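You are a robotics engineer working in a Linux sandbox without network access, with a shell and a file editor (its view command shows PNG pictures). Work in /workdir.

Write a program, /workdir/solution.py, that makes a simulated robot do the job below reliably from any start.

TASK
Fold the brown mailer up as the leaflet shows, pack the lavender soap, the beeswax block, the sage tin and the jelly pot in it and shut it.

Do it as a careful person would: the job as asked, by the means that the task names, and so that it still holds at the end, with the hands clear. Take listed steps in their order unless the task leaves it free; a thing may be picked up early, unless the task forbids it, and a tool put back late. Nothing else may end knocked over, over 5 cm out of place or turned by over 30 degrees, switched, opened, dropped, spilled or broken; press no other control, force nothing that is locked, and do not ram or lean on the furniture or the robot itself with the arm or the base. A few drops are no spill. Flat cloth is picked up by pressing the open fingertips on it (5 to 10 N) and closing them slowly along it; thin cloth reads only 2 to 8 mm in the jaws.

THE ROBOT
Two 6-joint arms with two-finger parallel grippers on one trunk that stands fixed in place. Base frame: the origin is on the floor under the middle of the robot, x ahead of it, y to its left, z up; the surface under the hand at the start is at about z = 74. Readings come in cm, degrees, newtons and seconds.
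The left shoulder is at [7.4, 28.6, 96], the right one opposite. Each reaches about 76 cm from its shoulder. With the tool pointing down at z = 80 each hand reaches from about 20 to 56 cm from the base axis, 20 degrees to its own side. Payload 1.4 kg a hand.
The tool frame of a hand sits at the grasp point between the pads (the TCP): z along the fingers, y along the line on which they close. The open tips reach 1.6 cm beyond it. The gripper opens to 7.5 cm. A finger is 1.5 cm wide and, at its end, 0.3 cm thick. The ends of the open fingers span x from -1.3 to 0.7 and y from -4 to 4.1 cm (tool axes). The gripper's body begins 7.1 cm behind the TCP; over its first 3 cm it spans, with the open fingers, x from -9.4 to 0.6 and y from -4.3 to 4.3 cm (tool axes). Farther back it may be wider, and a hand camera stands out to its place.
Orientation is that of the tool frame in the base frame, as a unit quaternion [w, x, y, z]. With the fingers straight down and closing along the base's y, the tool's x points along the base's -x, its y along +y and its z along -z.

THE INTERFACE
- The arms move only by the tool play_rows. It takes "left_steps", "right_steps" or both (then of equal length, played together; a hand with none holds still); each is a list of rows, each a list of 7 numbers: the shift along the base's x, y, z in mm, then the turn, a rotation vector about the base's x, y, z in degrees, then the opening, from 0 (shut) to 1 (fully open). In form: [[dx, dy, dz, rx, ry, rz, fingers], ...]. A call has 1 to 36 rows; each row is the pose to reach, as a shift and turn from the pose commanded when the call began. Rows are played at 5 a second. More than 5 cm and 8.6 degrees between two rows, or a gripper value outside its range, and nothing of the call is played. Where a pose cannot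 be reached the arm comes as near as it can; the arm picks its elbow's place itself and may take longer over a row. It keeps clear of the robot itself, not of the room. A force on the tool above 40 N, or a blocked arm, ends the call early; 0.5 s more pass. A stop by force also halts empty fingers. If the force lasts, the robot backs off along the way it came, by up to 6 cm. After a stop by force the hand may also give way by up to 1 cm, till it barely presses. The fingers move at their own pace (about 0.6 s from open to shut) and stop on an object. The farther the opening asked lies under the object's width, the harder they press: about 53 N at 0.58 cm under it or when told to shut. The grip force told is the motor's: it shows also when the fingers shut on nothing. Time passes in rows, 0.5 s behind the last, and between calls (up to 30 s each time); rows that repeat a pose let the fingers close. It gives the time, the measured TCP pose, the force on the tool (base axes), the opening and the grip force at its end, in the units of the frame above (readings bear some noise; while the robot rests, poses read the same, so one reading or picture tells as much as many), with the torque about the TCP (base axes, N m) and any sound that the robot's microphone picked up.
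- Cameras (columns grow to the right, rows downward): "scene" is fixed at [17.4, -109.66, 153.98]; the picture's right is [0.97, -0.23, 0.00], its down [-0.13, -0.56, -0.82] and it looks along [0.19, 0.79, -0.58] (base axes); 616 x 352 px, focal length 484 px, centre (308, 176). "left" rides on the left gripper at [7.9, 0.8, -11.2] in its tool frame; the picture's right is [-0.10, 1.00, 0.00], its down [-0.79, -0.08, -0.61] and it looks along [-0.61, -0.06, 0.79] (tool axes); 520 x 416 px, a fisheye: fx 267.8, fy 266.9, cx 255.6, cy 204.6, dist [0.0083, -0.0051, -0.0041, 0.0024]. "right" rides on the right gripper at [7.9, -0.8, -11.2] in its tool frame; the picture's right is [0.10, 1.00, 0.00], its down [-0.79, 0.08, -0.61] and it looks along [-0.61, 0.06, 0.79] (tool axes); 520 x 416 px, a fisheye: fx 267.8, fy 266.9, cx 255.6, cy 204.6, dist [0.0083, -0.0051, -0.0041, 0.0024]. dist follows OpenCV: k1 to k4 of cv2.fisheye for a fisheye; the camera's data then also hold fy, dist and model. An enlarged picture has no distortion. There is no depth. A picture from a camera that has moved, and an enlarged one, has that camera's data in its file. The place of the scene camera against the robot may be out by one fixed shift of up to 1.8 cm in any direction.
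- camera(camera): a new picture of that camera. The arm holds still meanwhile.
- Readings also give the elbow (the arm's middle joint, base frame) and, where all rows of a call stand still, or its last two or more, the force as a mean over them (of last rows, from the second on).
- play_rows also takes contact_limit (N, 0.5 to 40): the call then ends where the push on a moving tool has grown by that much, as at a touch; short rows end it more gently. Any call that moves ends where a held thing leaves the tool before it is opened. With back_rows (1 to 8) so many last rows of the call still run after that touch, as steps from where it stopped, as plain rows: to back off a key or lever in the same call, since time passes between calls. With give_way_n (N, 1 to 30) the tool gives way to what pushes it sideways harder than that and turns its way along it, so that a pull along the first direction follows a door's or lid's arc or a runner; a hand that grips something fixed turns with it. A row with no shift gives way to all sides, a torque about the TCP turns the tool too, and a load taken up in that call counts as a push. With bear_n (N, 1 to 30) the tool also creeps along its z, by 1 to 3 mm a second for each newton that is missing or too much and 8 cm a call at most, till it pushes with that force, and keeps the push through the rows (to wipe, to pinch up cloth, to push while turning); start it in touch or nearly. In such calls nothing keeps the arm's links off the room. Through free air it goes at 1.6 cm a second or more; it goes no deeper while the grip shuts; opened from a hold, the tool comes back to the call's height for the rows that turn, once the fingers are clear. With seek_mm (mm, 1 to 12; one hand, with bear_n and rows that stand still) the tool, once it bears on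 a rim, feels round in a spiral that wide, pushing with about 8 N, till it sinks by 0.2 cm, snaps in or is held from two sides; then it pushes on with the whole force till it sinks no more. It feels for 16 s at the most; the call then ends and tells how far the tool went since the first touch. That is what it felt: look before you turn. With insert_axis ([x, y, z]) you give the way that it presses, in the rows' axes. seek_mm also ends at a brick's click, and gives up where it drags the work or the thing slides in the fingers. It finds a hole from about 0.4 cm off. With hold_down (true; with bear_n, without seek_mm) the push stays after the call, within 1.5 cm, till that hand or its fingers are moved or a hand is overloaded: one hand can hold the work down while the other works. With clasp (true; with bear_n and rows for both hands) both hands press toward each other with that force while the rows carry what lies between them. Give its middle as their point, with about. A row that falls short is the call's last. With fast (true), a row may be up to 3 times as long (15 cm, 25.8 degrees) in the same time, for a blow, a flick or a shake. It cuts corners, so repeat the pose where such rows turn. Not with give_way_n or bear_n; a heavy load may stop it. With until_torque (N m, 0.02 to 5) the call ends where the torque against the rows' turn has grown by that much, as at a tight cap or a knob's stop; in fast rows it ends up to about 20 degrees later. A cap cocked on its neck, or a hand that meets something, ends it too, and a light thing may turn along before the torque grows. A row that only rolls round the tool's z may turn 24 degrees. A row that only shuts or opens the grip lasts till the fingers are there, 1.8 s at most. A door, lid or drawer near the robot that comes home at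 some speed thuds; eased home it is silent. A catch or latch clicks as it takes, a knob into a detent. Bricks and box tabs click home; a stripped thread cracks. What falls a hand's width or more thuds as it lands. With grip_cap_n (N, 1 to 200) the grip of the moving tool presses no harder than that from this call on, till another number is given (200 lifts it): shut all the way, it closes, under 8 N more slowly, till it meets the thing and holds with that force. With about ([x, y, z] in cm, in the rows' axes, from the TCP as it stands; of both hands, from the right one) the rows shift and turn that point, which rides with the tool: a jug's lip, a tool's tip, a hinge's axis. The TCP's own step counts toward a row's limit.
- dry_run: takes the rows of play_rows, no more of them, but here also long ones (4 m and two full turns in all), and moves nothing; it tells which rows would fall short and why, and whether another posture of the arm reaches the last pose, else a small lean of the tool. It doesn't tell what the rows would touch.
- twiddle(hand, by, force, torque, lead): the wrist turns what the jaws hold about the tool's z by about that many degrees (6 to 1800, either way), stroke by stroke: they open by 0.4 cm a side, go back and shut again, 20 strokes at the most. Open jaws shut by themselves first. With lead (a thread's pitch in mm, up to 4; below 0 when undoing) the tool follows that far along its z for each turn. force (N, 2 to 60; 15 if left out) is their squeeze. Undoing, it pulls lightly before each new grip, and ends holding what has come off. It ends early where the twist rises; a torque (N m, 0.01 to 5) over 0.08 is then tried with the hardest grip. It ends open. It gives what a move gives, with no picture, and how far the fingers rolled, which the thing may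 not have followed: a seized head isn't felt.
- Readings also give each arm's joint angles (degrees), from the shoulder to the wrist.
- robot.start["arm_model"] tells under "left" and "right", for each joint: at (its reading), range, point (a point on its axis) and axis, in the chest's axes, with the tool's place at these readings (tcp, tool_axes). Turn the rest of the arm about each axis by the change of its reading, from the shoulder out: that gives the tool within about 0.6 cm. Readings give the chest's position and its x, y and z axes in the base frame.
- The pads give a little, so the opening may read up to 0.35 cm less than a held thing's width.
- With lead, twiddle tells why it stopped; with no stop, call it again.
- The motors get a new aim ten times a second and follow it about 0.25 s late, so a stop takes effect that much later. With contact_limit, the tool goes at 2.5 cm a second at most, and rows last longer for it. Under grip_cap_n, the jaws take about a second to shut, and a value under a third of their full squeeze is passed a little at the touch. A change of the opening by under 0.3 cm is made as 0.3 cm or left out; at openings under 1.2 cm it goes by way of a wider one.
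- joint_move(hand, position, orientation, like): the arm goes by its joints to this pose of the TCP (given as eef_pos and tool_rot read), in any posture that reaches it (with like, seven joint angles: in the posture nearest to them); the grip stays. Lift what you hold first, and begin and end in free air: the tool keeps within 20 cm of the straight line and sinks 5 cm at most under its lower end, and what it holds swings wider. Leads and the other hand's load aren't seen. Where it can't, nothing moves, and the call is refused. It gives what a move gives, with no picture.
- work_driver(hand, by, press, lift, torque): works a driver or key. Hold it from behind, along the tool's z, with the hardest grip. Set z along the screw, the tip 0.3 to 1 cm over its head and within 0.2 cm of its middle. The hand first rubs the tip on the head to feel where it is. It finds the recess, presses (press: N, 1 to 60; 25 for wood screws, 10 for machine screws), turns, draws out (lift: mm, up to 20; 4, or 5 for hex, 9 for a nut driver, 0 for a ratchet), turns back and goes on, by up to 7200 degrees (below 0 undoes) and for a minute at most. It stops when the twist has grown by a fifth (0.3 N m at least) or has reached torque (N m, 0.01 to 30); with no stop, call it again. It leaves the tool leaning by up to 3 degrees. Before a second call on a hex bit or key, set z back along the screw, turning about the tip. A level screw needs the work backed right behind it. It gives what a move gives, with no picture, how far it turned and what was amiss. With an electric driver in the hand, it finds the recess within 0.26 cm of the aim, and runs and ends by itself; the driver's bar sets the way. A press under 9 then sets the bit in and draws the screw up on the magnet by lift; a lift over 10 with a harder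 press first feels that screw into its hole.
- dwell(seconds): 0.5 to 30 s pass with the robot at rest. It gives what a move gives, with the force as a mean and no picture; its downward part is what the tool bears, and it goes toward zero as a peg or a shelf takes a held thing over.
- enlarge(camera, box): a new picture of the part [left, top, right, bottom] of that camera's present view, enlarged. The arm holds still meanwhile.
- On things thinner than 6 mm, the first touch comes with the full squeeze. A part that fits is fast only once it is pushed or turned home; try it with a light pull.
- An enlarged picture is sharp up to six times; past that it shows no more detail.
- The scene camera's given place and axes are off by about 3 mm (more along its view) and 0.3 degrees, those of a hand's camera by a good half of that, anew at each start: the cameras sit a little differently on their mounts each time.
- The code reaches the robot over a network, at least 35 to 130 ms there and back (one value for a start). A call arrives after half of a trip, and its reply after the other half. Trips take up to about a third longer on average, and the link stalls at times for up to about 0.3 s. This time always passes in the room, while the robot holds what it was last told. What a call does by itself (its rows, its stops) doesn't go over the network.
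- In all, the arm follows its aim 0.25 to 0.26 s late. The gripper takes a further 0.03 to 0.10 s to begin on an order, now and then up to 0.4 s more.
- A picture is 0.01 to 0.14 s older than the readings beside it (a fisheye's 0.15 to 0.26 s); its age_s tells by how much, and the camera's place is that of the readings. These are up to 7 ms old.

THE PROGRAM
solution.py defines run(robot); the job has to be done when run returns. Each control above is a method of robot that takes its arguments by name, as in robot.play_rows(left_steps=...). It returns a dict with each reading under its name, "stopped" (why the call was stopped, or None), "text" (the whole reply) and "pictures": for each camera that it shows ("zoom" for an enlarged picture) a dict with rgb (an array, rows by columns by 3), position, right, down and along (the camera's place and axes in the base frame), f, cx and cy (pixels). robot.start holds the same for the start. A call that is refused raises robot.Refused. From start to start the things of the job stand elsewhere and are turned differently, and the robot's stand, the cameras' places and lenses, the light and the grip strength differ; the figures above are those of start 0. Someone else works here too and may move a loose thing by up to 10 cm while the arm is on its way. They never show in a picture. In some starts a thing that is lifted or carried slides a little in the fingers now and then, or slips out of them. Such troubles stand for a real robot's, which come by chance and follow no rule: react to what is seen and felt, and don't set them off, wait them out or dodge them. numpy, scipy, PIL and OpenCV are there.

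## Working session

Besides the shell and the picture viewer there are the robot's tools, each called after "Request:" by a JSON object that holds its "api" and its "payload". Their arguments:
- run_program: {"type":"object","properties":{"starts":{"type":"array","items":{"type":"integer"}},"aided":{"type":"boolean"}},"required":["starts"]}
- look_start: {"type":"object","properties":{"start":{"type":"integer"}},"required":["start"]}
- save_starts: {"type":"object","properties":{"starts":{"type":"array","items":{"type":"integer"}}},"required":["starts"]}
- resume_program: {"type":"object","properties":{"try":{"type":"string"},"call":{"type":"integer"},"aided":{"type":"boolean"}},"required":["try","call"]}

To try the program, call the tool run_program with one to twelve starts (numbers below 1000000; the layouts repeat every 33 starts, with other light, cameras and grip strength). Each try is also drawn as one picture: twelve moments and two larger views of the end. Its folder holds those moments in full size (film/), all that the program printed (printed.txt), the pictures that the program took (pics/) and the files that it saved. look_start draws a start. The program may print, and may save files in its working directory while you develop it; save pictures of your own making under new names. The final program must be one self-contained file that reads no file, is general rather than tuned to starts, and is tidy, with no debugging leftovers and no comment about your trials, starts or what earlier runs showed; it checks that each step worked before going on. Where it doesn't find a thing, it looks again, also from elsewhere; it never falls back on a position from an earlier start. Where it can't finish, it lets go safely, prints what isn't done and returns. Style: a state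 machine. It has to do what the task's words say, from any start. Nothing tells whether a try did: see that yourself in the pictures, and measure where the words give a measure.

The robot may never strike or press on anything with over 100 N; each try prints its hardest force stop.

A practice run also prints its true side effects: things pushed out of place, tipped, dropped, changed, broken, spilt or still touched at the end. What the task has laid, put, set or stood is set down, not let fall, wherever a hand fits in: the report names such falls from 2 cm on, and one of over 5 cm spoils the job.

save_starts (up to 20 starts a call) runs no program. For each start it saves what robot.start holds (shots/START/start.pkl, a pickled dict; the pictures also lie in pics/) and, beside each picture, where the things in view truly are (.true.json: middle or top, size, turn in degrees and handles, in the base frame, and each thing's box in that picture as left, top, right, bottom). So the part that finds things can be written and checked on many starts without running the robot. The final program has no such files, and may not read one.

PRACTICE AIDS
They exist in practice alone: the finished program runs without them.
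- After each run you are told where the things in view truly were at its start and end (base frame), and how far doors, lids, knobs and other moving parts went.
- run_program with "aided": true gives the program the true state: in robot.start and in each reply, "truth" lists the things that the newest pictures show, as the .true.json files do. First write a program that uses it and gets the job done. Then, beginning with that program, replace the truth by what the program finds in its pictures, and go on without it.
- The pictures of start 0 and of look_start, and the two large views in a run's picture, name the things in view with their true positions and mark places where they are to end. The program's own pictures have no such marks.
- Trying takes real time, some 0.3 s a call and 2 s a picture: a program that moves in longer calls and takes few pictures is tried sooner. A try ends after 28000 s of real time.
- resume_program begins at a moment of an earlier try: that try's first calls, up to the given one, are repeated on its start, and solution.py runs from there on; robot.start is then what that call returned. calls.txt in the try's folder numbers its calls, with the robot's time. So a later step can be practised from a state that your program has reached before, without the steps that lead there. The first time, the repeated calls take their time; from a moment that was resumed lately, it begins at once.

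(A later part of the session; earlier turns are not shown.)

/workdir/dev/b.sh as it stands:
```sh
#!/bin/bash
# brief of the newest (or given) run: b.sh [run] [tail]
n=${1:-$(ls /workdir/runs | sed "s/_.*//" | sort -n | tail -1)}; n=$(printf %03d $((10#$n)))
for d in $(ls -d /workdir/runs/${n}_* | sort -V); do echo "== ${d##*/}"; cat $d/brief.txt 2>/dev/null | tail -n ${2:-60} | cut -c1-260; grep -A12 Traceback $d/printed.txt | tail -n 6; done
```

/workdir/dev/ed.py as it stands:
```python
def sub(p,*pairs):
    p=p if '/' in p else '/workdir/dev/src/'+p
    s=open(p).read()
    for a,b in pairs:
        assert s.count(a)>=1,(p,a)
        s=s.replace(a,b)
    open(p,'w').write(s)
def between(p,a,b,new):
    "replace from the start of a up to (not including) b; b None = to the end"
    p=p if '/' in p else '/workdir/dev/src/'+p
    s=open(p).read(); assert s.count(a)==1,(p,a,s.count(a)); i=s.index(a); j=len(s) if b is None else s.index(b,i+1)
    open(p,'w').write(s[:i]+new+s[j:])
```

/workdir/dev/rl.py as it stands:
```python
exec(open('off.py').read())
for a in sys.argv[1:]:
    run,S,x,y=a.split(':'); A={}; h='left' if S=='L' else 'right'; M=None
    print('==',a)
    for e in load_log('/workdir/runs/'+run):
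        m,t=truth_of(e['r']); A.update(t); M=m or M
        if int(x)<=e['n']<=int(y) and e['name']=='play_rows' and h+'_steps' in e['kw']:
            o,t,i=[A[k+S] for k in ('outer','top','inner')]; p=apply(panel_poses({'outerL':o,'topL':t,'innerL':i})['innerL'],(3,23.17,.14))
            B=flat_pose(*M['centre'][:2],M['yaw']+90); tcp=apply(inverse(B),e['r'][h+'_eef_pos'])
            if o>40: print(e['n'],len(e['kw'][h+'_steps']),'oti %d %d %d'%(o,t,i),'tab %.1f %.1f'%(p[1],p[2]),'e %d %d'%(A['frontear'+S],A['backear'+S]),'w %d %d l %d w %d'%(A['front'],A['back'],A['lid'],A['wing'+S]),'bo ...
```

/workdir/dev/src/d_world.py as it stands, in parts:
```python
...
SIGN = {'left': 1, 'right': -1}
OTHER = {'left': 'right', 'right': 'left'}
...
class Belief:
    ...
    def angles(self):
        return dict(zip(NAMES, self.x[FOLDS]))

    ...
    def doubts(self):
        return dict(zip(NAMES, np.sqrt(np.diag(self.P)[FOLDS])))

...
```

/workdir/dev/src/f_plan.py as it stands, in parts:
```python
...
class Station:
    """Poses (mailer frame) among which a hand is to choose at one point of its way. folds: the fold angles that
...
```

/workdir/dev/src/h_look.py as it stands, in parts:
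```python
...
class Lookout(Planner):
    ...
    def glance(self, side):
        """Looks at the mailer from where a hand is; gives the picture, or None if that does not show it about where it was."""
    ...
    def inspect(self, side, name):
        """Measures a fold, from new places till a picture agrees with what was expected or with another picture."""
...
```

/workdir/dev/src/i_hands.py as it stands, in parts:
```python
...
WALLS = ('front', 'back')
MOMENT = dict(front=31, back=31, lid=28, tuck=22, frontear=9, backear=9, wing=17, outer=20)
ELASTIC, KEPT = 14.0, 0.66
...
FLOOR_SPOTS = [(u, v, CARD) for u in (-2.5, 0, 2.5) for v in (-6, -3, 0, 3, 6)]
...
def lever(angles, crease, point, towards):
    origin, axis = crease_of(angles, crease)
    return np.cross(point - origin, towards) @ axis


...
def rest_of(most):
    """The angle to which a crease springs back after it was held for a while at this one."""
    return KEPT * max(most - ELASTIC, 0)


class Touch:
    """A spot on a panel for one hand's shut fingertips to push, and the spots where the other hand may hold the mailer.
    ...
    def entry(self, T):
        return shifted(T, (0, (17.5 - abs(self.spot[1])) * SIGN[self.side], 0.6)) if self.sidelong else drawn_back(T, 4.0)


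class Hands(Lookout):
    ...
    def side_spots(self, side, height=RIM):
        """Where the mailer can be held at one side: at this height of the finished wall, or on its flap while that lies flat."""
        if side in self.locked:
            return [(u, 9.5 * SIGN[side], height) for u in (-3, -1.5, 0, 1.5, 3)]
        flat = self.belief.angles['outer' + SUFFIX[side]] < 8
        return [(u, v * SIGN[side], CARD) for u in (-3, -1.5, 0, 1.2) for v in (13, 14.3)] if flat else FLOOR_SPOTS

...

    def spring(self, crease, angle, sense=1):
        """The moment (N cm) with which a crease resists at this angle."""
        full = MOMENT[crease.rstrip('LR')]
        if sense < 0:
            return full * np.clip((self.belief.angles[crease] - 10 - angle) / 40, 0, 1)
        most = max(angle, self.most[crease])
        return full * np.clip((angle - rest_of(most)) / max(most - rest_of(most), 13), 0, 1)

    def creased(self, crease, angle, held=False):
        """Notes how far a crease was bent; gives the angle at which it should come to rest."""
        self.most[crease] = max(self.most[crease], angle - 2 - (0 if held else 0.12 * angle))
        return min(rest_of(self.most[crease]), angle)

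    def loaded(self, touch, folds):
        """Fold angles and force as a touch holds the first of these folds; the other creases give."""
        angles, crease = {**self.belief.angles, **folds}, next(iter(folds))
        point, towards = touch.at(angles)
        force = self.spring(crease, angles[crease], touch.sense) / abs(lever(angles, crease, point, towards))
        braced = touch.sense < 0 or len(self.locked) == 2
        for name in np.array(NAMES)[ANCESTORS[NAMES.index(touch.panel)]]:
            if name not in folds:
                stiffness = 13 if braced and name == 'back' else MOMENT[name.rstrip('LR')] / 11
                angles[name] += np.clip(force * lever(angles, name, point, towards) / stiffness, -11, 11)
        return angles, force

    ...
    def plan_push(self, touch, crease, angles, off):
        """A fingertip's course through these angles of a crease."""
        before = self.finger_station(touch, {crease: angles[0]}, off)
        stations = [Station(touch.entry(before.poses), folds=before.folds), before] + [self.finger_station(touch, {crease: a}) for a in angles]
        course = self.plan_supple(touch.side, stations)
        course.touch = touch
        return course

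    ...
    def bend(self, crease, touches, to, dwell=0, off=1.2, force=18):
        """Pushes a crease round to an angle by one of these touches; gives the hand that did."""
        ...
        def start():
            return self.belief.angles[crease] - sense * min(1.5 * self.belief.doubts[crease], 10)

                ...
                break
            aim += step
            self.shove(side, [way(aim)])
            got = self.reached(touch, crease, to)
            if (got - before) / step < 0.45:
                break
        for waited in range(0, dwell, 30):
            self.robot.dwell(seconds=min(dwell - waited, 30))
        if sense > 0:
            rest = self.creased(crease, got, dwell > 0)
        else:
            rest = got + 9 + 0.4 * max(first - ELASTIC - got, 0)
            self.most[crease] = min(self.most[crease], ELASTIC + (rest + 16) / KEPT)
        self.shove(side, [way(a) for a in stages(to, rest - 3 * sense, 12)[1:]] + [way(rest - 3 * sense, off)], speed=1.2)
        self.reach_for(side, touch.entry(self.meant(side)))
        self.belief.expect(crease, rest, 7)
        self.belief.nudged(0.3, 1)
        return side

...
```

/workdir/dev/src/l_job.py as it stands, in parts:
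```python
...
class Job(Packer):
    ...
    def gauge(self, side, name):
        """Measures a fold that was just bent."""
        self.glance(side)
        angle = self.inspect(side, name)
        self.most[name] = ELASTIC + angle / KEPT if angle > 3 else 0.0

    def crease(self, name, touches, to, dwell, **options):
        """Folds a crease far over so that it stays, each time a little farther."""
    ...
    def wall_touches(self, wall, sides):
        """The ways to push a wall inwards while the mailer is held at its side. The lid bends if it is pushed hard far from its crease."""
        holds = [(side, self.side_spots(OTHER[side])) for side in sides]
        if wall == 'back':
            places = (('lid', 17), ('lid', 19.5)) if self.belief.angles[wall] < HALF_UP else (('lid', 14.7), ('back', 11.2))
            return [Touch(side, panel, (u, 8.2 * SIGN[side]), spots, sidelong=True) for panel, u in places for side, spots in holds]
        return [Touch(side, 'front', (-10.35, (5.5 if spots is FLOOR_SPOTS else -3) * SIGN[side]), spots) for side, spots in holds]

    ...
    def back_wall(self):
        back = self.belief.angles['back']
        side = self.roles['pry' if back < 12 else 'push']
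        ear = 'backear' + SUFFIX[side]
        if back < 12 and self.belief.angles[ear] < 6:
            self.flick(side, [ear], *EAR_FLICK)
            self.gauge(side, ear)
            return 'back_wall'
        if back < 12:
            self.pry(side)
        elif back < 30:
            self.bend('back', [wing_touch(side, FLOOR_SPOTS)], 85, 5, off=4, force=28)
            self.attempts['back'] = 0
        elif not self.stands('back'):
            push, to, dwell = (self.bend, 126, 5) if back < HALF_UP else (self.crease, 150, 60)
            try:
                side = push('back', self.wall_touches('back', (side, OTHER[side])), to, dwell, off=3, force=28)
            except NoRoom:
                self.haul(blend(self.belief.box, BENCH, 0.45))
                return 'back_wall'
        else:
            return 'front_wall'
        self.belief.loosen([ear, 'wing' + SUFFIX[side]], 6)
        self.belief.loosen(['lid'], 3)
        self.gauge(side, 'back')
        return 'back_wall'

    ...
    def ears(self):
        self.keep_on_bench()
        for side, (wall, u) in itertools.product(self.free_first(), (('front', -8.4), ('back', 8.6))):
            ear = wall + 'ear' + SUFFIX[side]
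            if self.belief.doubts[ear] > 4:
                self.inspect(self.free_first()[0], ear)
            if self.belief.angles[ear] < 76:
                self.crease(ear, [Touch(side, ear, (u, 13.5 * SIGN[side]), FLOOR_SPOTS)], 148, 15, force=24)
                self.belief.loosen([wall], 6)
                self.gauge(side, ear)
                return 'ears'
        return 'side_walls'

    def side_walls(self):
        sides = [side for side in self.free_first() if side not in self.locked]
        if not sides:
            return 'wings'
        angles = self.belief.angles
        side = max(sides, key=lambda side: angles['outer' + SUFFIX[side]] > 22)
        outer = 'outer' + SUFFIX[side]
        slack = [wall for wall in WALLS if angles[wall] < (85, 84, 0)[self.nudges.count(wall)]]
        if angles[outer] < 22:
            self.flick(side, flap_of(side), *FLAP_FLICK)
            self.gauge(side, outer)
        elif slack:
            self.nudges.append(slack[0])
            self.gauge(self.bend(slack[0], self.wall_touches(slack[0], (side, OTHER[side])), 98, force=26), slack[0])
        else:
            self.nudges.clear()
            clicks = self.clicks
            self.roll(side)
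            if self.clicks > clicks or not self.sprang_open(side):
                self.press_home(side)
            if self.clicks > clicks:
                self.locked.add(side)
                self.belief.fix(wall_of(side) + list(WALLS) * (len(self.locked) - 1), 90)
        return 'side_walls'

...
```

```bash
cd /workdir/dev
python3 - <<'E'
from ed import sub
sub('i_hands.py',
('''    def spring(self, crease, angle, sense=1):
        """The moment (N cm) with which a crease resists at this angle."""
        full = MOMENT[crease.rstrip('LR')]
        if sense < 0:
            return full * np.clip((self.belief.angles[crease] - 10 - angle) / 40, 0, 1)
        most = max(angle, self.most[crease])
        return full * np.clip(''','''    def spring(self, crease, angle):
        """The moment (N cm) with which a crease resists at this angle."""
        most = max(angle, self.most[crease])
        return MOMENT[crease.rstrip('LR')] * np.clip('''),
('''self.spring(crease, angles[crease], touch.sense) / abs(lever(angles, crease, point, towards))
        braced = touch.sense < 0 or len(self.locked) == 2
''','''max(self.spring(crease, angles[crease]) / lever(angles, crease, point, towards), 0)
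'''),
("13 if braced and name == 'back'","13 if len(self.locked) == 2 and name == 'back'"),
('''        stations = [Station(touch.entry(before.poses), folds=before.folds), before] +''',
'''        before.folds = {crease: min(angles[0], self.belief.angles[crease])}
        stations = [Station(touch.entry(before.poses), folds=before.folds), before] +'''),
('''            return self.belief.angles[crease] - sense * min(1.5 * self.belief.doubts[crease], 10)''',
'''            return max(self.belief.angles[crease] - sense * min(1.5 * self.belief.doubts[crease], 10), 0)'''),
('''        if sense > 0:
            rest = self.creased(crease, got, dwell > 0)
        else:
            rest = got + 9 + 0.4 * max(first - ELASTIC - got, 0)
            self.most[crease] = min(self.most[crease], ELASTIC + (rest + 16) / KEPT)
''','''        rest = self.creased(crease, got, dwell > 0)
'''))
sub('l_job.py',
("(self.crease, 150, 60)","(self.crease, 146, 60)"),
('''                self.crease(ear, [Touch(side, ear, (u, 13.5 * SIGN[side]), FLOOR_SPOTS)], 148, 15, force=24)''',
'''                flared = 5.7 * np.sin(np.radians(max(self.belief.doubts[ear] - self.belief.angles[ear], 0)))
                self.crease(ear, [Touch(side, ear, (u, 13.5 * SIGN[side]), FLOOR_SPOTS)], 148, 15, off=1.6 + flared, force=24)'''),
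('''    def side_walls(self):''','''    def steepest(self, wall):
        """The greatest angle of a wall at which a side flap gets past it, and past the wing of the lid."""
        return 90.5 - 0.45 * self.belief.angles['lid'] if wall == 'back' and not self.locked else 180

    def askew(self, wall):
        count = self.nudges.count(wall)
        return count < 3 and not min(85 - count, self.steepest(wall) - 5) < self.belief.angles[wall] < self.steepest(wall)

    def nudge(self, wall, sides):
        """Sets a wall upright. It stays where it is put, up to the angle that it was creased for."""
        self.nudges.append(wall)
        touches, limit = self.wall_touches(wall, sides), self.steepest(wall)
        if self.belief.angles[wall] > limit:
            touches = [Touch(side, 'lid', (15, 3 * SIGN[side]), self.side_spots(OTHER[side])) for side in sides]
        slack = max(rest_of(self.most[wall]), self.belief.angles[wall]) < limit
        side = self.bend(wall, touches, 98 if slack else limit - 3, force=26)
        self.glance(side)
        self.inspect(side, wall)

    def side_walls(self):'''),
('''        slack = [wall for wall in WALLS if angles[wall] < (85, 84, 0)[self.nudges.count(wall)]]
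''','''        askew = [wall for wall in WALLS if self.askew(wall)]
'''),
('''        elif slack:
            self.nudges.append(slack[0])
            self.gauge(self.bend(slack[0], self.wall_touches(slack[0], (side, OTHER[side])), 98, force=26), slack[0])
''','''        elif askew:
            self.nudge(askew[0], (side, OTHER[side]))
'''))
E
grep -n "spring(" src/*.py | cut -c1-150; cat x_r.py | head -70
```

```text
src/i_hands.py:204:    def spring(self, crease, angle):
src/i_hands.py:218:        force = max(self.spring(crease, angles[crease]) / lever(angles, crease, point, towards), 0)
src/j_fold.py:176:                            self.spring('front', angle) / 4.7 * towards)
src/j_fold.py:348:        push = np.linalg.solve(levers, [self.spring(crease, angle) for crease, angle in folds.items()]) @ (X, Z)
import traceback
SHORT = lambda k: k.replace('frontear', 'fe').replace('backear', 'be').replace('outer', 'o').replace('inner', 'i').replace('wing', 'w').replace('top', 't')
TRUE, TOLD = {}, {}
_add = Log.add
def add(s, name, kw, r):
    _add(s, name, kw, r)
    for t in r.get('truth', []): TRUE[t['name']] = t
Log.add = add
def summary(b):
    m, a = truth_of({'truth': list(TRUE.values())}); out = []; B = b.belief
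    if m:
        p = (*m['centre'][:2], wrap(m['yaw'] + 90), m['tilt'])
        if np.abs(np.subtract(p, TOLD.get('box', (0,) * 4)) * (1, 1, .3, .3)).max() > .8: TOLD['box'] = p; out.append('BOX %.1f %.1f %d' % p[:3] + (' t%d' % p[3]) * (p[3] > 1))
        e = np.r_[B.box[:2, 3] - p[:2], wrap(yaw_of(B.box) - p[2])]
        if np.abs(e * (1, 1, .4)).max() > 1.5: out.append('boxerr%s' % e)
    for k, v in B.angles.items():
        t = a.get(k, v)
        if abs(t - TOLD.get(k, 0)) > 4 or abs(t - v) > 5: TOLD[k] = t; out.append('%s %d' % (SHORT(k), round(t)) + ('(b%d)' % round(v)) * int(abs(t - v) > 3))
    for g in b.things:
        t = TRUE.get(g.name); k = g.name.split()[1]
        if t and g.pose is not None:
            e = np.r_[g.pose[:2, 3] - t['centre'][:2], 0 if g.round else wrap(yaw_of(g.pose) - t['yaw'], 180) / 10]; p = (*t['centre'], t['tilt'] / 10, *e)
            if np.abs(np.subtract(p, TOLD.setdefault(k, (*p[:4], 0, 0, 0)))).max() > 2:
                TOLD[k] = p; c = apply(inverse(flat_pose(*m['centre'][:2], m['yaw'] + 90)), t['centre']) if m else np.zeros(3) + 99
                out.append('%s %s' % (k.upper(), 'in%s' % c if abs(c[:2]).max() < 10 else np.array(t['centre'])) + (' t%d' % t['tilt']) * (t['tilt'] > 2) + (' err%s' % e) * int(np.abs(e).max() > 1.5))
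    return re.sub(r' +', ' ', ' '.join(out)).replace('[ ', '[').replace(' ]', ']')
DID = []; FAILS = []; DONE = []
def noted(name):
    f = getattr(Job, name)
    def w(self, *a, **k):
        c = self.clicks; DID.append(name + ''.join(':' + (x[0] if x in SIDES else SHORT(x)) for x in a[:1] if isinstance(x, str))); r = f(self, *a, **k)
        if self.clicks > c: DID[-1] += '=%d' % (self.clicks - c)
        return r
    setattr(Job, name, w)
for _n in 'flick pry bend haul scoop_front roll press_home turn_wing turn_tuck shut_lid reopen press_lid'.split(): noted(_n)
class Stop(Exception): pass
STOP = globals().get('STOP')
def staged(name):
    f = getattr(Job, name)
    def w(self):
        if name != 'recover':
            self.state = name; save_state(self, str(self.robot.n))
            if name == STOP: raise Stop()
        n = self.robot.n; DID.clear()
        try: r = f(self)
        except Exception as e:
            brief('#%d %s' % (n, name), *DID, '!! #%d' % self.robot.n, type(e).__name__[:3], str(e)[:110], '@', '<'.join([x.name for x in traceback.extract_tb(e.__traceback__) if x.name != 'w'][:0:-1]), '|', summary(self))
            FAILS.append(self.state)
            if FAILS.count(self.state) >= (5 if self.state in ('clear', 'pack') else 3) and isinstance(e, Trouble): raise Stop()
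            raise
        if self.robot.n > n: brief('#%d %s' % (n, name), *DID, '|', summary(self)); DONE.append(tuple(DID))
        if DID and DONE[-3 - ('flick' in DID[0]):].count(tuple(DID)) >= 3 + ('flick' in DID[0]) + 2 * (name == 'back_wall' and 'bend' in DID[0]): raise Stop()
        if DID and (DONE.count(tuple(DID)) == 8 or sum(d[0] == DID[0] for d in DONE if d and d[0][:4] == 'roll') == 3): raise Stop()
        return r
    setattr(Job, name, w)
for _n in list(TRIES) + ['recover']: staged(_n)
def run(robot):
    t = time.time()
    if 'STATE' in globals() and robot.start.get('time', 9) > 2:
        b = resume(robot, Job); first = b.state; b.survey = lambda: first
        for x in b.robot.last.get('truth', []): TRUE[x['name']] = x
        summary(b)
    else: b = Job(Log(robot))
    try: b.work()
    except Stop: pass
    brief('END #%d cpu %.0f real %.0f' % (b.robot.n, time.process_time(), time.time() - t))
```

```bash
cd /workdir/dev && python3 build.py x_t.py x_r.py STOP=wings 092_start52:293 092_start53:396 091_start40:461 092_start61:304 && timeout 500 python3 mock.py 092_start52:293 092_start53:396 092_start61:304 2>&1 | cut -c1-260 | head -70
```

```text
/workdir/runs/092_start52/state_293.pkl call 293
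/workdir/runs/092_start53/state_396.pkl call 396
/workdir/runs/091_start40/state_461.pkl call 461
/workdir/runs/092_start61/state_304.pkl call 304
NO ATTRIBUTE flare
NO ATTRIBUTE scene
NO ATTRIBUTE berth
092_start52:293 ears h0.4 r1.2 (2s) | ears h0.4 l1.0 (3s) | ears h0.4 l0.8 (2s) | side_ h0.3 l0.2 (1s) | side_ h1.0 l0.2 (5s) | side_ h0.7 l0.3 (2s) | side_ h0.7 l0.0 l0.1 (1s) | side_ h0.8 r0.4 (2s) | side_ h0.7 r0.0 r0.2 (1s) | wings r0.0 h0.6 l0.1 (3s) | wi
092_start53:396 side_ h0.4 r0.1 (2s) | side_ h0.4 r0.0 r0.1 (2s) | side_ h0.3 l0.4 (2s) | side_ h0.9 l0.0 l0.2 (1s) | wings h0.6 l0.1 (2s) | wings h0.6 l0.2 (3s) | wings h0.6 r0.1 (3s) | wings h1.6 r0.2 (5s) | tuck h0.5 l0.3 (2s) | shut l0.0 r0.1 (2s)
092_start61:304 ears h0.5 r1.2 (2s) | side_ h0.7 r0.0 (1s) | side_ h0.3 r0.2 (2s) | side_ h0.3 r0.4 (2s) | side_ h0.3 r0.0 r0.1 (1s) | side_ h0.4 l0.3 (2s) | side_ h0.6 l0.0 l0.2 (1s) | wings r0.0 h0.6 l0.1 (3s) | wings h0.6 l0.2 (4s) | wings h0.6 r0.1 (4s) | 
```

Request:
{"api": "resume_program", "payload": {"try": "092_start52", "call": 293, "aided": true}}

```text
start 52: the program ran to its end; ended at 1150 s after 166 calls; force stops 0; side effects: gift box left side is still touched; gift box left inner is still touched; picture: runs/093_start52/film.png
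truly, at the start (base frame, cm): brown mailer middle [40.9, -0.1, 74.1], turned -78.0 degrees; lavender soap middle [65.9, -16.1, 75.2], turned 107.0 degrees; brown mailer inside top [41.3, 0.0, 74.3], turned -78.0 degrees; beeswax block middle [47.1, 25.3, 75.0], turned -85.0 degrees; sage tin middle [28.6, 29.9, 75.2], turned -16.0 degrees; jelly pot middle [45.6, -27.7, 75.9], turned -34.0 degrees; brown mailer right front ear middle [34.4, -14.0, 74.1], turned to -0.0 degrees (shut 90.0, open 0.0); brown mailer front wall middle [31.8, -2.0, 74.1], turned to 0.0 degrees (shut 90.0, open 0.0); brown mailer right outer wall middle [43.6, -12.8, 74.1], turned to 0.0 degrees (shut 90.0, open 0.0); brown mailer right wall top middle [44.3, -16.2, 74.1], turned to 0.0 degrees (shut 90.0, open 0.0); brown mailer right inner wall middle [45.0, -19.6, 74.1], turned to 0.0 degrees (shut 90.0, open 0.0); brown mailer left front ear middle [29.4, 10.0, 74.1], turned to -0.0 degrees (shut 90.0, open 0.0); brown mailer left wall top middle [37.5, 16.0, 74.1], turned to 0.0 degrees (shut 90.0, open 0.0); brown mailer left inner wall middle [36.7, 19.4, 74.1], turned to 0.0 degrees (shut 90.0, open 0.0); brown mailer left outer wall middle [38.2, 12.6, 74.1], turned to 0.0 degrees (shut 90.0, open 0.0); brown mailer right back ear middle [52.4, -10.1, 74.1], turned to 0.0 degrees (shut 90.0, open 0.0)
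truly, at the end (base frame, cm): brown mailer middle [42.0, -0.8, 74.1], turned -85.0 degrees; lavender soap middle [65.9, -16.1, 75.2], turned 107.0 degrees; brown mailer inside top [42.4, -0.7, 74.3], turned -85.0 degrees; beeswax block middle [47.2, 35.7, 75.0], turned 10.0 degrees; sage tin middle [28.6, 29.9, 75.2], turned -16.0 degrees; jelly pot middle [44.7, -36.2, 75.9], turned -43.0 degrees; brown mailer left wall top middle [41.1, 8.6, 80.4], turned to 93.6 degrees (shut 90.0, open 0.0); brown mailer left outer wall middle [41.1, 9.0, 77.3], turned to 90.4 degrees (shut 90.0, open 0.0); brown mailer left inner wall middle [41.2, 8.3, 77.3], turned to 86.8 degrees (shut 90.0, open 0.0); brown mailer left front ear middle [37.7, 8.4, 77.2], turned to 89.9 degrees (shut 90.0, open 0.0); brown mailer right wall top middle [42.8, -10.3, 80.5], turned to 85.6 degrees (shut 90.0, open 0.0); brown mailer right lid wing middle [49.2, -11.2, 86.5], turned to -0.0 degrees (shut 90.0, open 0.0); brown mailer right inner wall middle [42.8, -9.9, 77.4], turned to 93.7 degrees (shut 90.0, open 0.0); brown mailer right outer wall middle [42.8, -10.6, 77.3], turned to 89.6 degrees (shut 90.0, open 0.0); brown mailer left lid wing middle [47.0, 10.7, 86.5], turned to 4.9 degrees (shut 90.0, open 0.0); brown mailer right back ear middle [46.2, -10.0, 77.2], turned to 89.5 degrees (shut 90.0, open 0.0)
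truly, parts that move: brown mailer right front ear turns from 90 (shut) to 0 (open) degrees: -0 at the start, -24.8 to 151 on the way, 90 at the end; brown mailer front wall turns from 90 (shut) to 0 (open) degrees: 0 at the start, 0 to 146.7 on the way, 88.1 at the end; brown mailer right outer wall turns from 90 (shut) to 0 (open) degrees: 0 at the start, 0 to 90.4 on the way, 89.6 at the end; brown mailer right wall top turns from 90 (shut) to 0 (open) degrees: 0 at the start, 0 to 93.3 on the way, 85.6 at the end; brown mailer right inner wall turns from 90 (shut) to 0 (open) degrees: 0 at the start, 0 to 108.4 on the way, 93.7 at the end; brown mailer left front ear turns from 90 (shut) to 0 (open) degrees: -0 at the start, -24.8 to 160.7 on the way, 89.9 at the end; brown mailer left wall top turns from 90 (shut) to 0 (open) degrees: 0 at the start, 0 to 94.5 on the way, 93.6 at the end; brown mailer left inner wall turns from 90 (shut) to 0 (open) degrees: 0 at the start, 0 to 107.6 on the way, 86.8 at the end
```

Request:
{"api": "resume_program", "payload": {"try": "092_start53", "call": 396, "aided": true}}

```text
start 53: the program ran to its end; ended at 1192 s after 93 calls; force stops 0; side effects: gift box right side is still touched; gift box right inner is still touched; picture: runs/094_start53/film.png
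truly, at the start (base frame, cm): brown mailer middle [38.3, -3.9, 74.1], turned -80.0 degrees; lavender soap middle [63.2, -33.5, 75.2], turned -49.0 degrees; brown mailer inside top [38.7, -3.8, 74.3], turned -80.0 degrees; beeswax block middle [42.6, 20.0, 75.0], turned 148.0 degrees; sage tin middle [62.8, 19.5, 75.2], turned -131.0 degrees; jelly pot middle [54.3, -28.9, 75.9], turned 155.0 degrees; brown mailer left outer wall middle [35.9, 8.9, 74.1], turned to 0.0 degrees (shut 90.0, open 0.0); brown mailer left front ear middle [27.0, 6.5, 74.1], turned to -0.0 degrees (shut 90.0, open 0.0); brown mailer left wall top middle [35.3, 12.3, 74.1], turned to 0.0 degrees (shut 90.0, open 0.0); brown mailer left inner wall middle [34.7, 15.7, 74.1], turned to 0.0 degrees (shut 90.0, open 0.0); brown mailer left back ear middle [45.1, 9.8, 74.1], turned to 0.0 degrees (shut 90.0, open 0.0); brown mailer front wall middle [29.2, -5.6, 74.1], turned to 0.0 degrees (shut 90.0, open 0.0); brown mailer back wall middle [47.4, -2.2, 74.1], turned to -0.0 degrees (shut 90.0, open 0.0); brown mailer left lid wing middle [54.5, 10.3, 74.1], turned to 0.0 degrees (shut 90.0, open 0.0); brown mailer right front ear middle [31.5, -17.6, 74.1], turned to -0.0 degrees (shut 90.0, open 0.0); brown mailer lid middle [56.4, -0.6, 74.1], turned to -0.0 degrees (shut 90.0, open 0.0)
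truly, at the end (base frame, cm): brown mailer middle [40.4, -0.8, 74.2], turned -92.0 degrees; lavender soap middle [63.2, -33.5, 75.2], turned -49.0 degrees; brown mailer inside top [40.8, -0.8, 74.3], turned -92.0 degrees; beeswax block middle [45.2, 35.5, 75.0], turned -172.0 degrees; sage tin middle [54.4, 38.6, 75.2], turned -106.0 degrees; jelly pot middle [54.3, -28.9, 75.9], turned 155.0 degrees; brown mailer right front ear middle [36.6, -10.1, 77.2], turned to 89.6 degrees (shut 90.0, open 0.0); brown mailer right wall top middle [40.0, -10.3, 80.4], turned to 92.3 degrees (shut 90.0, open 0.0); brown mailer right inner wall middle [40.0, -9.9, 77.3], turned to 88.2 degrees (shut 90.0, open 0.0); brown mailer right outer wall middle [40.0, -10.6, 77.3], turned to 89.8 degrees (shut 90.0, open 0.0); brown mailer left wall top middle [40.8, 8.7, 80.5], turned to 85.9 degrees (shut 90.0, open 0.0); brown mailer left lid wing middle [47.1, 10.0, 86.5], turned to -1.2 degrees (shut 90.0, open 0.0); brown mailer left inner wall middle [40.7, 8.4, 77.4], turned to 93.4 degrees (shut 90.0, open 0.0); brown mailer left outer wall middle [40.8, 9.1, 77.3], turned to 89.6 degrees (shut 90.0, open 0.0); brown mailer left front ear middle [37.3, 8.9, 77.2], turned to 89.5 degrees (shut 90.0, open 0.0); brown mailer front wall middle [34.2, -0.5, 77.3], turned to 89.3 degrees (shut 90.0, open 0.0)
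truly, parts that move: brown mailer left outer wall turns from 90 (shut) to 0 (open) degrees: 0 at the start, -2.4 to 90.4 on the way, 89.6 at the end; brown mailer left front ear turns from 90 (shut) to 0 (open) degrees: -0 at the start, -23.7 to 148.6 on the way, 89.5 at the end; brown mailer left wall top turns from 90 (shut) to 0 (open) degrees: 0 at the start, 0 to 87 on the way, 85.9 at the end; brown mailer left inner wall turns from 90 (shut) to 0 (open) degrees: 0 at the start, 0 to 110.6 on the way, 93.4 at the end; brown mailer left back ear turns from 90 (shut) to 0 (open) degrees: 0 at the start, -44 to 148.4 on the way, 89.5 at the end; brown mailer front wall turns from 90 (shut) to 0 (open) degrees: 0 at the start, 0 to 146.4 on the way, 89.3 at the end; brown mailer back wall turns from 90 (shut) to 0 (open) degrees: -0 at the start, -0 to 92.5 on the way, 88.5 at the end; brown mailer left lid wing turns from 90 (shut) to 0 (open) degrees: 0 at the start, -1.8 to 9.4 on the way, -1.2 at the end
```

Request:
{"api": "resume_program", "payload": {"try": "091_start40", "call": 461, "aided": true}}

```text
start 40: the program ran to its end; ended at 1319 s after 74 calls; force stops 0; side effects: gift box left side is still touched; picture: runs/095_start40/film.png
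truly, at the start (base frame, cm): brown mailer middle [36.7, -0.4, 74.1], turned -85.0 degrees; lavender soap middle [51.5, -28.0, 75.2], turned -77.0 degrees; brown mailer inside top [37.1, -0.4, 74.3], turned -85.0 degrees; beeswax block middle [50.8, 22.1, 75.0], turned 146.0 degrees; sage tin middle [25.8, 39.3, 75.2], turned 9.0 degrees; jelly pot middle [22.7, -29.1, 75.9], turned -21.0 degrees; brown mailer right front ear middle [28.6, -13.4, 74.1], turned to -0.0 degrees (shut 90.0, open 0.0); brown mailer left front ear middle [26.5, 11.0, 74.1], turned to -0.0 degrees (shut 90.0, open 0.0); brown mailer left outer wall middle [35.6, 12.5, 74.1], turned to 0.0 degrees (shut 90.0, open 0.0); brown mailer left wall top middle [35.3, 16.0, 74.1], turned to 0.0 degrees (shut 90.0, open 0.0); brown mailer right outer wall middle [37.8, -13.4, 74.1], turned to 0.0 degrees (shut 90.0, open 0.0); brown mailer right wall top middle [38.1, -16.8, 74.1], turned to 0.0 degrees (shut 90.0, open 0.0); brown mailer left inner wall middle [35.0, 19.4, 74.1], turned to 0.0 degrees (shut 90.0, open 0.0); brown mailer right inner wall middle [38.4, -20.3, 74.1], turned to 0.0 degrees (shut 90.0, open 0.0); brown mailer front wall middle [27.5, -1.2, 74.1], turned to 0.0 degrees (shut 90.0, open 0.0); brown mailer left back ear middle [44.8, 12.6, 74.1], turned to 0.0 degrees (shut 90.0, open 0.0)
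truly, at the end (base frame, cm): brown mailer middle [42.7, 0.5, 74.1], turned -79.0 degrees; lavender soap middle [44.5, -35.9, 75.2], turned -6.0 degrees; brown mailer inside top [43.1, 0.5, 74.3], turned -79.0 degrees; beeswax block middle [46.8, 35.4, 75.0], turned -171.0 degrees; sage tin middle [25.8, 39.3, 75.2], turned 9.0 degrees; jelly pot middle [22.7, -29.1, 75.9], turned -21.0 degrees; brown mailer left outer wall middle [40.2, 13.2, 74.1], turned to -0.0 degrees (shut 90.0, open 0.0); brown mailer left wall top middle [39.5, 16.6, 74.1], turned to 0.4 degrees (shut 90.0, open 0.0); brown mailer left front ear middle [37.4, 9.1, 77.2], turned to 89.2 degrees (shut 90.0, open 0.0); brown mailer left inner wall middle [38.8, 20.0, 74.2], turned to 0.0 degrees (shut 90.0, open 0.0); brown mailer left back ear middle [44.5, 10.4, 77.4], turned to 92.1 degrees (shut 90.0, open 0.0); brown mailer right wall top middle [45.4, -13.1, 79.4], turned to 20.7 degrees (shut 90.0, open 0.0); brown mailer right inner wall middle [44.9, -10.6, 81.3], turned to 77.7 degrees (shut 90.0, open 0.0); brown mailer right front ear middle [41.1, -9.5, 77.2], turned to 89.5 degrees (shut 90.0, open 0.0); brown mailer left lid wing middle [47.4, 12.6, 86.5], turned to 5.3 degrees (shut 90.0, open 0.0); brown mailer right outer wall middle [45.0, -11.1, 76.6], turned to 51.6 degrees (shut 90.0, open 0.0)
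truly, parts that move: brown mailer right front ear turns from 90 (shut) to 0 (open) degrees: -0 at the start, -26.7 to 158.3 on the way, 89.5 at the end; brown mailer left front ear turns from 90 (shut) to 0 (open) degrees: -0 at the start, -26.7 to 149.5 on the way, 89.2 at the end; brown mailer left outer wall turns from 90 (shut) to 0 (open) degrees: 0 at the start, 0 to 3.3 on the way, -0 at the end; brown mailer left wall top turns from 90 (shut) to 0 (open) degrees: 0 at the start, 0 to 0.5 on the way, 0.4 at the end; brown mailer right outer wall turns from 90 (shut) to 0 (open) degrees: 0 at the start, -0.1 to 91.2 on the way, 51.6 at the end; brown mailer right wall top turns from 90 (shut) to 0 (open) degrees: 0 at the start, -12.1 to 92.9 on the way, 20.7 at the end; brown mailer left inner wall turns from 90 (shut) to 0 (open) degrees: 0 at the start, 0 to 0.1 on the way, 0 at the end; brown mailer right inner wall turns from 90 (shut) to 0 (open) degrees: 0 at the start, 0 to 131.2 on the way, 77.7 at the end
```

```bash
cd /workdir/dev && (./b.sh 093 200; ./b.sh 094 200; ./b.sh 095 200) | cut -c1-200; python3 rl.py 095_start40:R:0:600 2>&1 | cut -c1-150 | head -50; grep -E "^#[0-9]+ (back_wall|front_wall|ears|side_walls|recover)" /workdir/runs/091_start40/say.txt | cut -c1-170
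```

```text
== 093_start52
#293 ears bend:beR | beR 86
#304 ears bend:feL | feL 96
#326 ears bend:beL | back 70 beL 93
#337 side_walls flick:l | oL 32
#351 side_walls bend:front | front 88
#371 side_walls bend:back | back 88
#382 side_walls roll:l=2 press_home:l | oL 90 tL 93(b90) iL 86(b90) feL 90
#400 side_walls flick:r | oR 34
#424 side_walls roll:r=2 press_home:r | oR 90 tR 86(b90) iR 94(b90)
END #459 cpu 37 real 706
== 094_start53
#396 side_walls bend:back | back 89 beR 91(b99)
#416 side_walls roll:r=2 press_home:r | oR 90 tR 92 iR 87 feR 90
#436 side_walls flick:l | oL 32
#460 side_walls roll:l=2 press_home:l | oL 90 tL 86(b90) iL 93(b90)
END #489 cpu 17 real 323
== 095_start40
#461 side_walls roll:r press_home:r | oR 51(b91) tR 47(b90) iR 66(b90) feR 89
#495 side_walls roll:r | BOX 41.7 0.1 8 oR 37 tR 46(b31) iR 60(b80) feR 79(b92)
#517 side_walls roll:r | BOX 42.7 0.5 11 oR 52 tR 21(b30) iR 78(b72) feR 90
END #535 cpu 25 real 282
== 095_start40:R:0:600
Traceback (most recent call last):
  File "/workdir/dev/rl.py", line 10, in <module>
    if o>40: print(e['n'],len(e['kw'][h+'_steps']),'oti %d %d %d'%(o,t,i),'tab %.1f %.1f'%(p[1],p[2]),'e %d %d'%(A['frontear'+S],A['backear'+S]),'w %d
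                                                                                                                                                      
KeyError: 'back'
#61 back_wall flick:r | beR 12
#85 back_wall pry:r | back 18
#121 back_wall bend:back | back 43 wL 8
#145 back_wall bend:back | back 71 beR 7(b13)
#166 back_wall bend:back | back 84 beR -2
#178 back_wall bend:back | beL -8
#191 front_wall haul scoop_front:r | BOX 44.1 -0.7 13 front 38 back 79
#245 front_wall haul scoop_front:r | BOX 44.4 -1.0 9 front 73
#285 front_wall haul bend:front | BOX 40.0 -0.3 3 front 88 feL -13(b-6) feR -13(b-9)
#325 ears bend:feL | front 79 feL 89
#350 ears bend:beL | back 66 beL 92
#363 ears bend:feR | feR 95(b91)
#385 ears bend:beR | beR 90
#400 side_walls flick:r | oR 33
#415 side_walls bend:front | front 89
#439 side_walls bend:back | BOX 39.4 -0.3 0 back 85
#461 side_walls roll:r | oR 51(b55) tR 52(b30) iR 56(b77) feR 89
#478 side_walls roll:r | BOX 41.9 0.5 8 tR 18(b30) iR 76(b65)
#501 side_walls bend:back | tR 18(b29) iR 76(b65)
#527 side_walls roll:r | front 88(b78) tR 6(b30) iR 60(b36) feR 80(b92) beR 85(b89)
```

```bash
cd /workdir/dev && sed -i "s/A={}; h=/A=dict.fromkeys(NAMES,0); h=/" rl.py && python3 rl.py 095_start40:R:0:517 2>&1 | cut -c1-150 | head -40; python3 rl.py 092_start62:R:400:520 | cut -c1-150 | head -32
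```

```text
== 095_start40:R:0:517
466 36 oti 90 92 9 tab 2.9 4.9 e 96 92 w 88 0 l 0 w 0 box 39.4 -0.3 0 t0 tcp [-2.6 -9.7  7.7] g 6.81 [-2. -2.  3.] 
467 13 oti 90 78 89 tab 7.8 0.3 e 90 89 w 88 0 l 0 w 0 box 39.4 -0.4 0 t0 tcp [-2.1 -9.   4.3] g 1.68 [-4. -2. 12.] 
468 4 oti 90 77 90 tab 7.9 0.3 e 90 89 w 88 0 l 0 w 0 box 39.4 -0.4 0 t0 tcp [-2.1 -9.   4.3] g 1.65 [-5. -2. 12.] 
469 4 oti 88 83 80 tab 7.3 0.5 e 89 89 w 88 0 l 0 w 0 box 39.4 -0.4 0 t0 tcp [-1.8 -8.8  3.1] g 2.85 [0. 2. 2.] 
470 2 oti 90 71 102 tab 8.5 0.3 e 89 89 w 88 0 l 0 w 0 box 39.4 -0.3 0 t0 tcp [-1.8 -9.2  3.1] g 1.44 [-1. -1.  4.] 
474 10 oti 89 70 103 tab 8.6 0.3 e 89 89 w 88 0 l 0 w 0 box 39.4 -0.3 0 t0 tcp [-1.8 -9.2  3.1] g 1.35 [-2. -1.  1.] 
475 7 oti 90 68 111 tab 9.2 0.3 e 89 89 w 88 0 l 0 w 0 box 39.4 -0.3 0 t0 tcp [-1.8 -9.5  3.1] g 0.84 [-1.  2.  0.] 
476 8 oti 90 68 111 tab 9.2 0.3 e 89 89 w 88 0 l 0 w 0 box 39.4 -0.3 0 t0 tcp [-1.8 -9.4  3.2] g 0.9 [ 0.  3. -3.] 
477 10 oti 90 68 111 tab 9.2 0.3 e 89 89 w 88 0 l 0 w 0 box 39.3 -0.4 -1 t0 tcp [-2.1 -9.5  3. ] g 0.9 [2. 3. 3.] 
478 8 oti 90 68 111 tab 9.2 0.3 e 89 89 w 88 0 l 0 w 0 box 39.2 -0.4 -1 t0 tcp [-2.1 -9.5  2.9] g 0.9 [3. 1. 7.] 
479 8 oti 90 69 110 tab 9.2 0.3 e 89 89 w 88 0 l 0 w 0 box 39.2 -0.4 -1 t0 tcp [-2.3 -9.6  2.7] g 0.9 [ 4.  2. 12.] 
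480 9 oti 89 70 109 tab 9.2 0.3 e 89 89 w 88 0 l 0 w 0 box 39.2 -0.4 -1 t0 tcp [-1.7 -9.4  3.2] g 0.9 [ 1.  2. -4.] 
481 4 oti 89 69 109 tab 9.1 0.3 e 89 89 w 88 0 l 0 w 0 box 39.2 -0.4 -1 t0 tcp [-1.7 -9.4  3.1] g 3.0 [ 1. -1.  0.] 
482 5 oti 89 69 109 tab 9.0 0.3 e 89 89 w 88 0 l 0 w 0 box 39.2 -0.4 -1 t0 tcp [-1.6 -9.4 11. ] g 3.0 [ 0. -0. -1.] 
483 15 oti 89 69 109 tab 9.0 0.3 e 89 89 w 88 0 l 0 w 0 box 39.2 -0.4 -1 t0 tcp [ -1.8 -17.6  13.5] g 0.0 [1. 0. 1.] 
485 16 oti 89 69 108 tab 9.0 0.3 e 89 89 w 88 0 l 0 w 0 box 39.2 -0.4 -1 t0 tcp [-3.5 -7.1 14.9] g 0.0 [-2. -3.  0.] 
487 6 oti 84 55 77 tab 4.9 3.0 e 89 89 w 86 0 l 0 w 0 box 39.2 -0.4 -1 t0 tcp [-7.2 -6.8 13. ] g 0.0 [ 1.  2. -1.] 
489 13 oti 51 49 66 tab 7.4 7.2 e 89 87 w 86 0 l 0 w 0 box 39.2 -0.4 -1 t0 tcp [ 1.2 -9.2 11.7] g 0.0 [-2. -2.  0.] 
490 1 oti 51 49 66 tab 7.4 7.2 e 89 87 w 86 0 l 0 w 0 box 39.2 -0.4 -1 t0 tcp [ 1.1 -9.  11.7] g 0.0 [-2. -1.  0.] 
491 1 oti 51 49 66 tab 7.4 7.2 e 89 87 w 86 0 l 0 w 0 box 39.2 -0.4 -1 t0 tcp [ 1.2 -8.9 11.7] g 0.0 [-2. -2. -0.] 
492 1 oti 51 49 66 tab 7.4 7.2 e 89 87 w 86 0 l 0 w 0 box 39.2 -0.4 -1 t0 tcp [ 1.4 -8.9 11.7] g 0.0 [ 2.  1. -0.] 
494 14 oti 53 46 72 tab 7.2 6.7 e 89 91 w 86 0 l 0 w 0 box 39.2 -0.4 -1 t0 tcp [ 1. -9.  8.] g 0.0 [-1.  1. 20.] 
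495 9 oti 51 46 66 tab 7.6 7.5 e 89 88 w 86 0 l 0 w 0 box 39.2 -0.4 -1 t0 tcp [ 1.3 -9.4 11.2] g 0.0 [-1.  1.  0.] 
496 26 oti 50 47 66 tab 7.6 7.4 e 89 88 w 86 0 l 0 w 0 box 39.2 -0.4 -1 t0 tcp [-3.8 -9.   9.4] g 3.36 [0. 0. 1.] 
497 1 oti 50 47 66 tab 7.6 7.4 e 89 88 w 86 0 l 0 w 0 box 39.2 -0.4 -1 t0 tcp [-3.7 -8.9  9.5] g 3.36 [ 1. -1. -1.] 
498 1 oti 50 47 66 tab 7.6 7.4 e 89 88 w 86 0 l 0 w 0 box 39.2 -0.4 -1 t0 tcp [-3.6 -8.9  9.5] g 3.36 [-0. -1. -2.] 
499 1 oti 50 47 66 tab 7.6 7.4 e 89 88 w 86 0 l 0 w 0 box 39.2 -0.4 -1 t0 tcp [-3.4 -8.7  9.8] g 3.36 [ 1.  0. -0.] 
501 15 oti 45 54 67 tab 8.0 6.8 e 94 93 w 86 0 l 0 w 0 box 41.9 0.1 9 t0 tcp [ 0.6 -8.3  7.9] g 1.02 [-0. -2. 11.] 
503 4 oti 42 54 67 tab 8.3 6.8 e 94 86 w 86 0 l 0 w 0 box 41.9 0.1 9 t0 tcp [ 1.2 -8.2  8.5] g 0.0 [ 0. -0.  1.] 
== 092_start62:R:400:520
495 36 oti 86 85 11 tab 3.2 6.1 e 89 89 w 88 88 l 0 w 0 box 41.3 0.1 5 t0 tcp [-3.2 -9.1  7.7] g 5.5 [-1. -0.  3.] 
496 14 oti 90 76 93 tab 8.0 0.3 e 89 89 w 88 88 l 0 w 0 box 41.3 0.1 5 t0 tcp [-2.8 -9.6  3.9] g 1.57 [-5. -1. 13.] 
497 4 oti 90 69 110 tab 9.2 0.3 e 89 89 w 88 88 l 0 w 0 box 41.4 0.1 5 t0 tcp [-2.9 -9.9  3.9] g 0.89 [-3.  1.  8.] 
498 4 oti 90 69 110 tab 9.2 0.3 e 89 89 w 88 88 l 0 w 0 box 41.4 0.1 5 t0 tcp [-2.9 -9.9  3.9] g 0.89 [-4.  2.  9.] 
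499 6 oti 90 69 110 tab 9.2 0.3 e 89 89 w 88 88 l 0 w 0 box 41.4 0.1 5 t0 tcp [-2.9 -9.9  4. ] g 0.89 [-2. -0.  6.] 
500 10 oti 90 69 110 tab 9.2 0.3 e 89 89 w 88 88 l 0 w 0 box 41.4 0.1 5 t0 tcp [ -3.  -10.    3.8] g 0.89 [-1. -0. 16.] 
501 8 oti 90 70 110 tab 9.2 0.3 e 89 89 w 88 88 l 0 w 0 box 41.4 0.1 5 t0 tcp [ -3.2 -10.1   3.7] g 0.87 [-2.  1. 22.] 
502 8 oti 89 70 109 tab 9.2 0.3 e 89 89 w 88 88 l 0 w 0 box 41.4 0.1 5 t0 tcp [ -3.6 -10.3   3.3] g 0.87 [-1.  0. 24.] 
503 9 oti 89 70 109 tab 9.2 0.3 e 89 89 w 88 88 l 0 w 0 box 41.4 0.1 5 t0 tcp [-2.9 -9.9  3.9] g 0.87 [-3.  0.  9.] 
504 4 oti 89 69 109 tab 9.0 0.3 e 89 89 w 88 88 l 0 w 0 box 41.4 0.1 5 t0 tcp [-2.6 -9.8  4. ] g 2.97 [-0. -0.  0.] 
505 5 oti 89 69 109 tab 9.0 0.3 e 89 89 w 88 88 l 0 w 0 box 41.4 0.1 5 t0 tcp [-2.5 -9.9 10.7] g 2.97 [ 1.  0. -1.] 
506 17 oti 89 69 109 tab 9.0 0.3 e 89 89 w 87 87 l 0 w 0 box 41.4 0.1 5 t0 tcp [ -7.6 -18.4  11.2] g 0.0 [ 2.  1. -0.] 
508 8 oti 89 49 65 tab 3.5 4.3 e 89 89 w 87 87 l 0 w 0 box 41.4 0.1 5 t0 tcp [ -4.4 -14.8  14.5] g 0.0 [-3. -1.  0.] 
510 5 oti 89 49 65 tab 3.5 4.3 e 88 89 w 87 87 l 0 w 0 box 41.4 0.1 5 t0 tcp [ -5.5 -18.7  10.7] g 7.17 [-0.  0.  2.] 
511 1 oti 89 49 65 tab 3.5 4.3 e 88 89 w 87 87 l 0 w 0 box 41.4 0.1 5 t0 tcp [ -5.3 -18.2  11.2] g 7.17 [-2. -1.  1.] 
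512 1 oti 89 49 65 tab 3.5 4.3 e 88 89 w 87 87 l 0 w 0 box 41.4 0.1 5 t0 tcp [ -5.  -18.3  11.3] g 7.17 [-1. -0. -0.] 
513 1 oti 89 49 65 tab 3.5 4.3 e 88 89 w 87 87 l 0 w 0 box 41.4 0.1 5 t0 tcp [ -5.1 -18.4  11.2] g 7.17 [-0. -1. -1.] 
515 36 oti 90 76 104 tab 9.2 0.2 e 89 89 w 87 87 l 0 w 0 box 41.4 0.1 5 t0 tcp [-2.8 -9.8  3.4] g 0.93 [-2. -0.  8.] 
516 4 oti 90 77 102 tab 9.2 0.2 e 89 89 w 87 87 l 0 w 0 box 41.4 0.1 5 t0 tcp [-2.8 -9.9  3.4] g 0.85 [-2.  0.  7.] 
517 4 oti 90 77 102 tab 9.2 0.2 e 89 89 w 87 87 l 0 w 0 box 41.4 0.1 5 t0 tcp [-2.8 -9.9  3.4] g 0.85 [-2.  1.  7.] 
518 6 oti 89 77 102 tab 9.2 0.2 e 89 89 w 87 87 l 0 w 0 box 41.4 0.1 5 t0 tcp [-2.7 -9.9  3.4] g 0.92 [-1.  1.  8.] 
519 10 oti 89 79 101 tab 9.2 0.2 e 89 89 w 87 87 l 0 w 0 box 41.4 0.1 5 t0 tcp [ -2.9 -10.    3.2] g 0.92 [-0.  0. 12.] 
520 8 oti 89 80 100 tab 9.2 0.2 e 89 89 w 87 87 l 0 w 0 box 41.4 0.1 5 t0 tcp [ -3.1 -10.1   2.4] g 0.94 [ 0.  1. 14.] click
```

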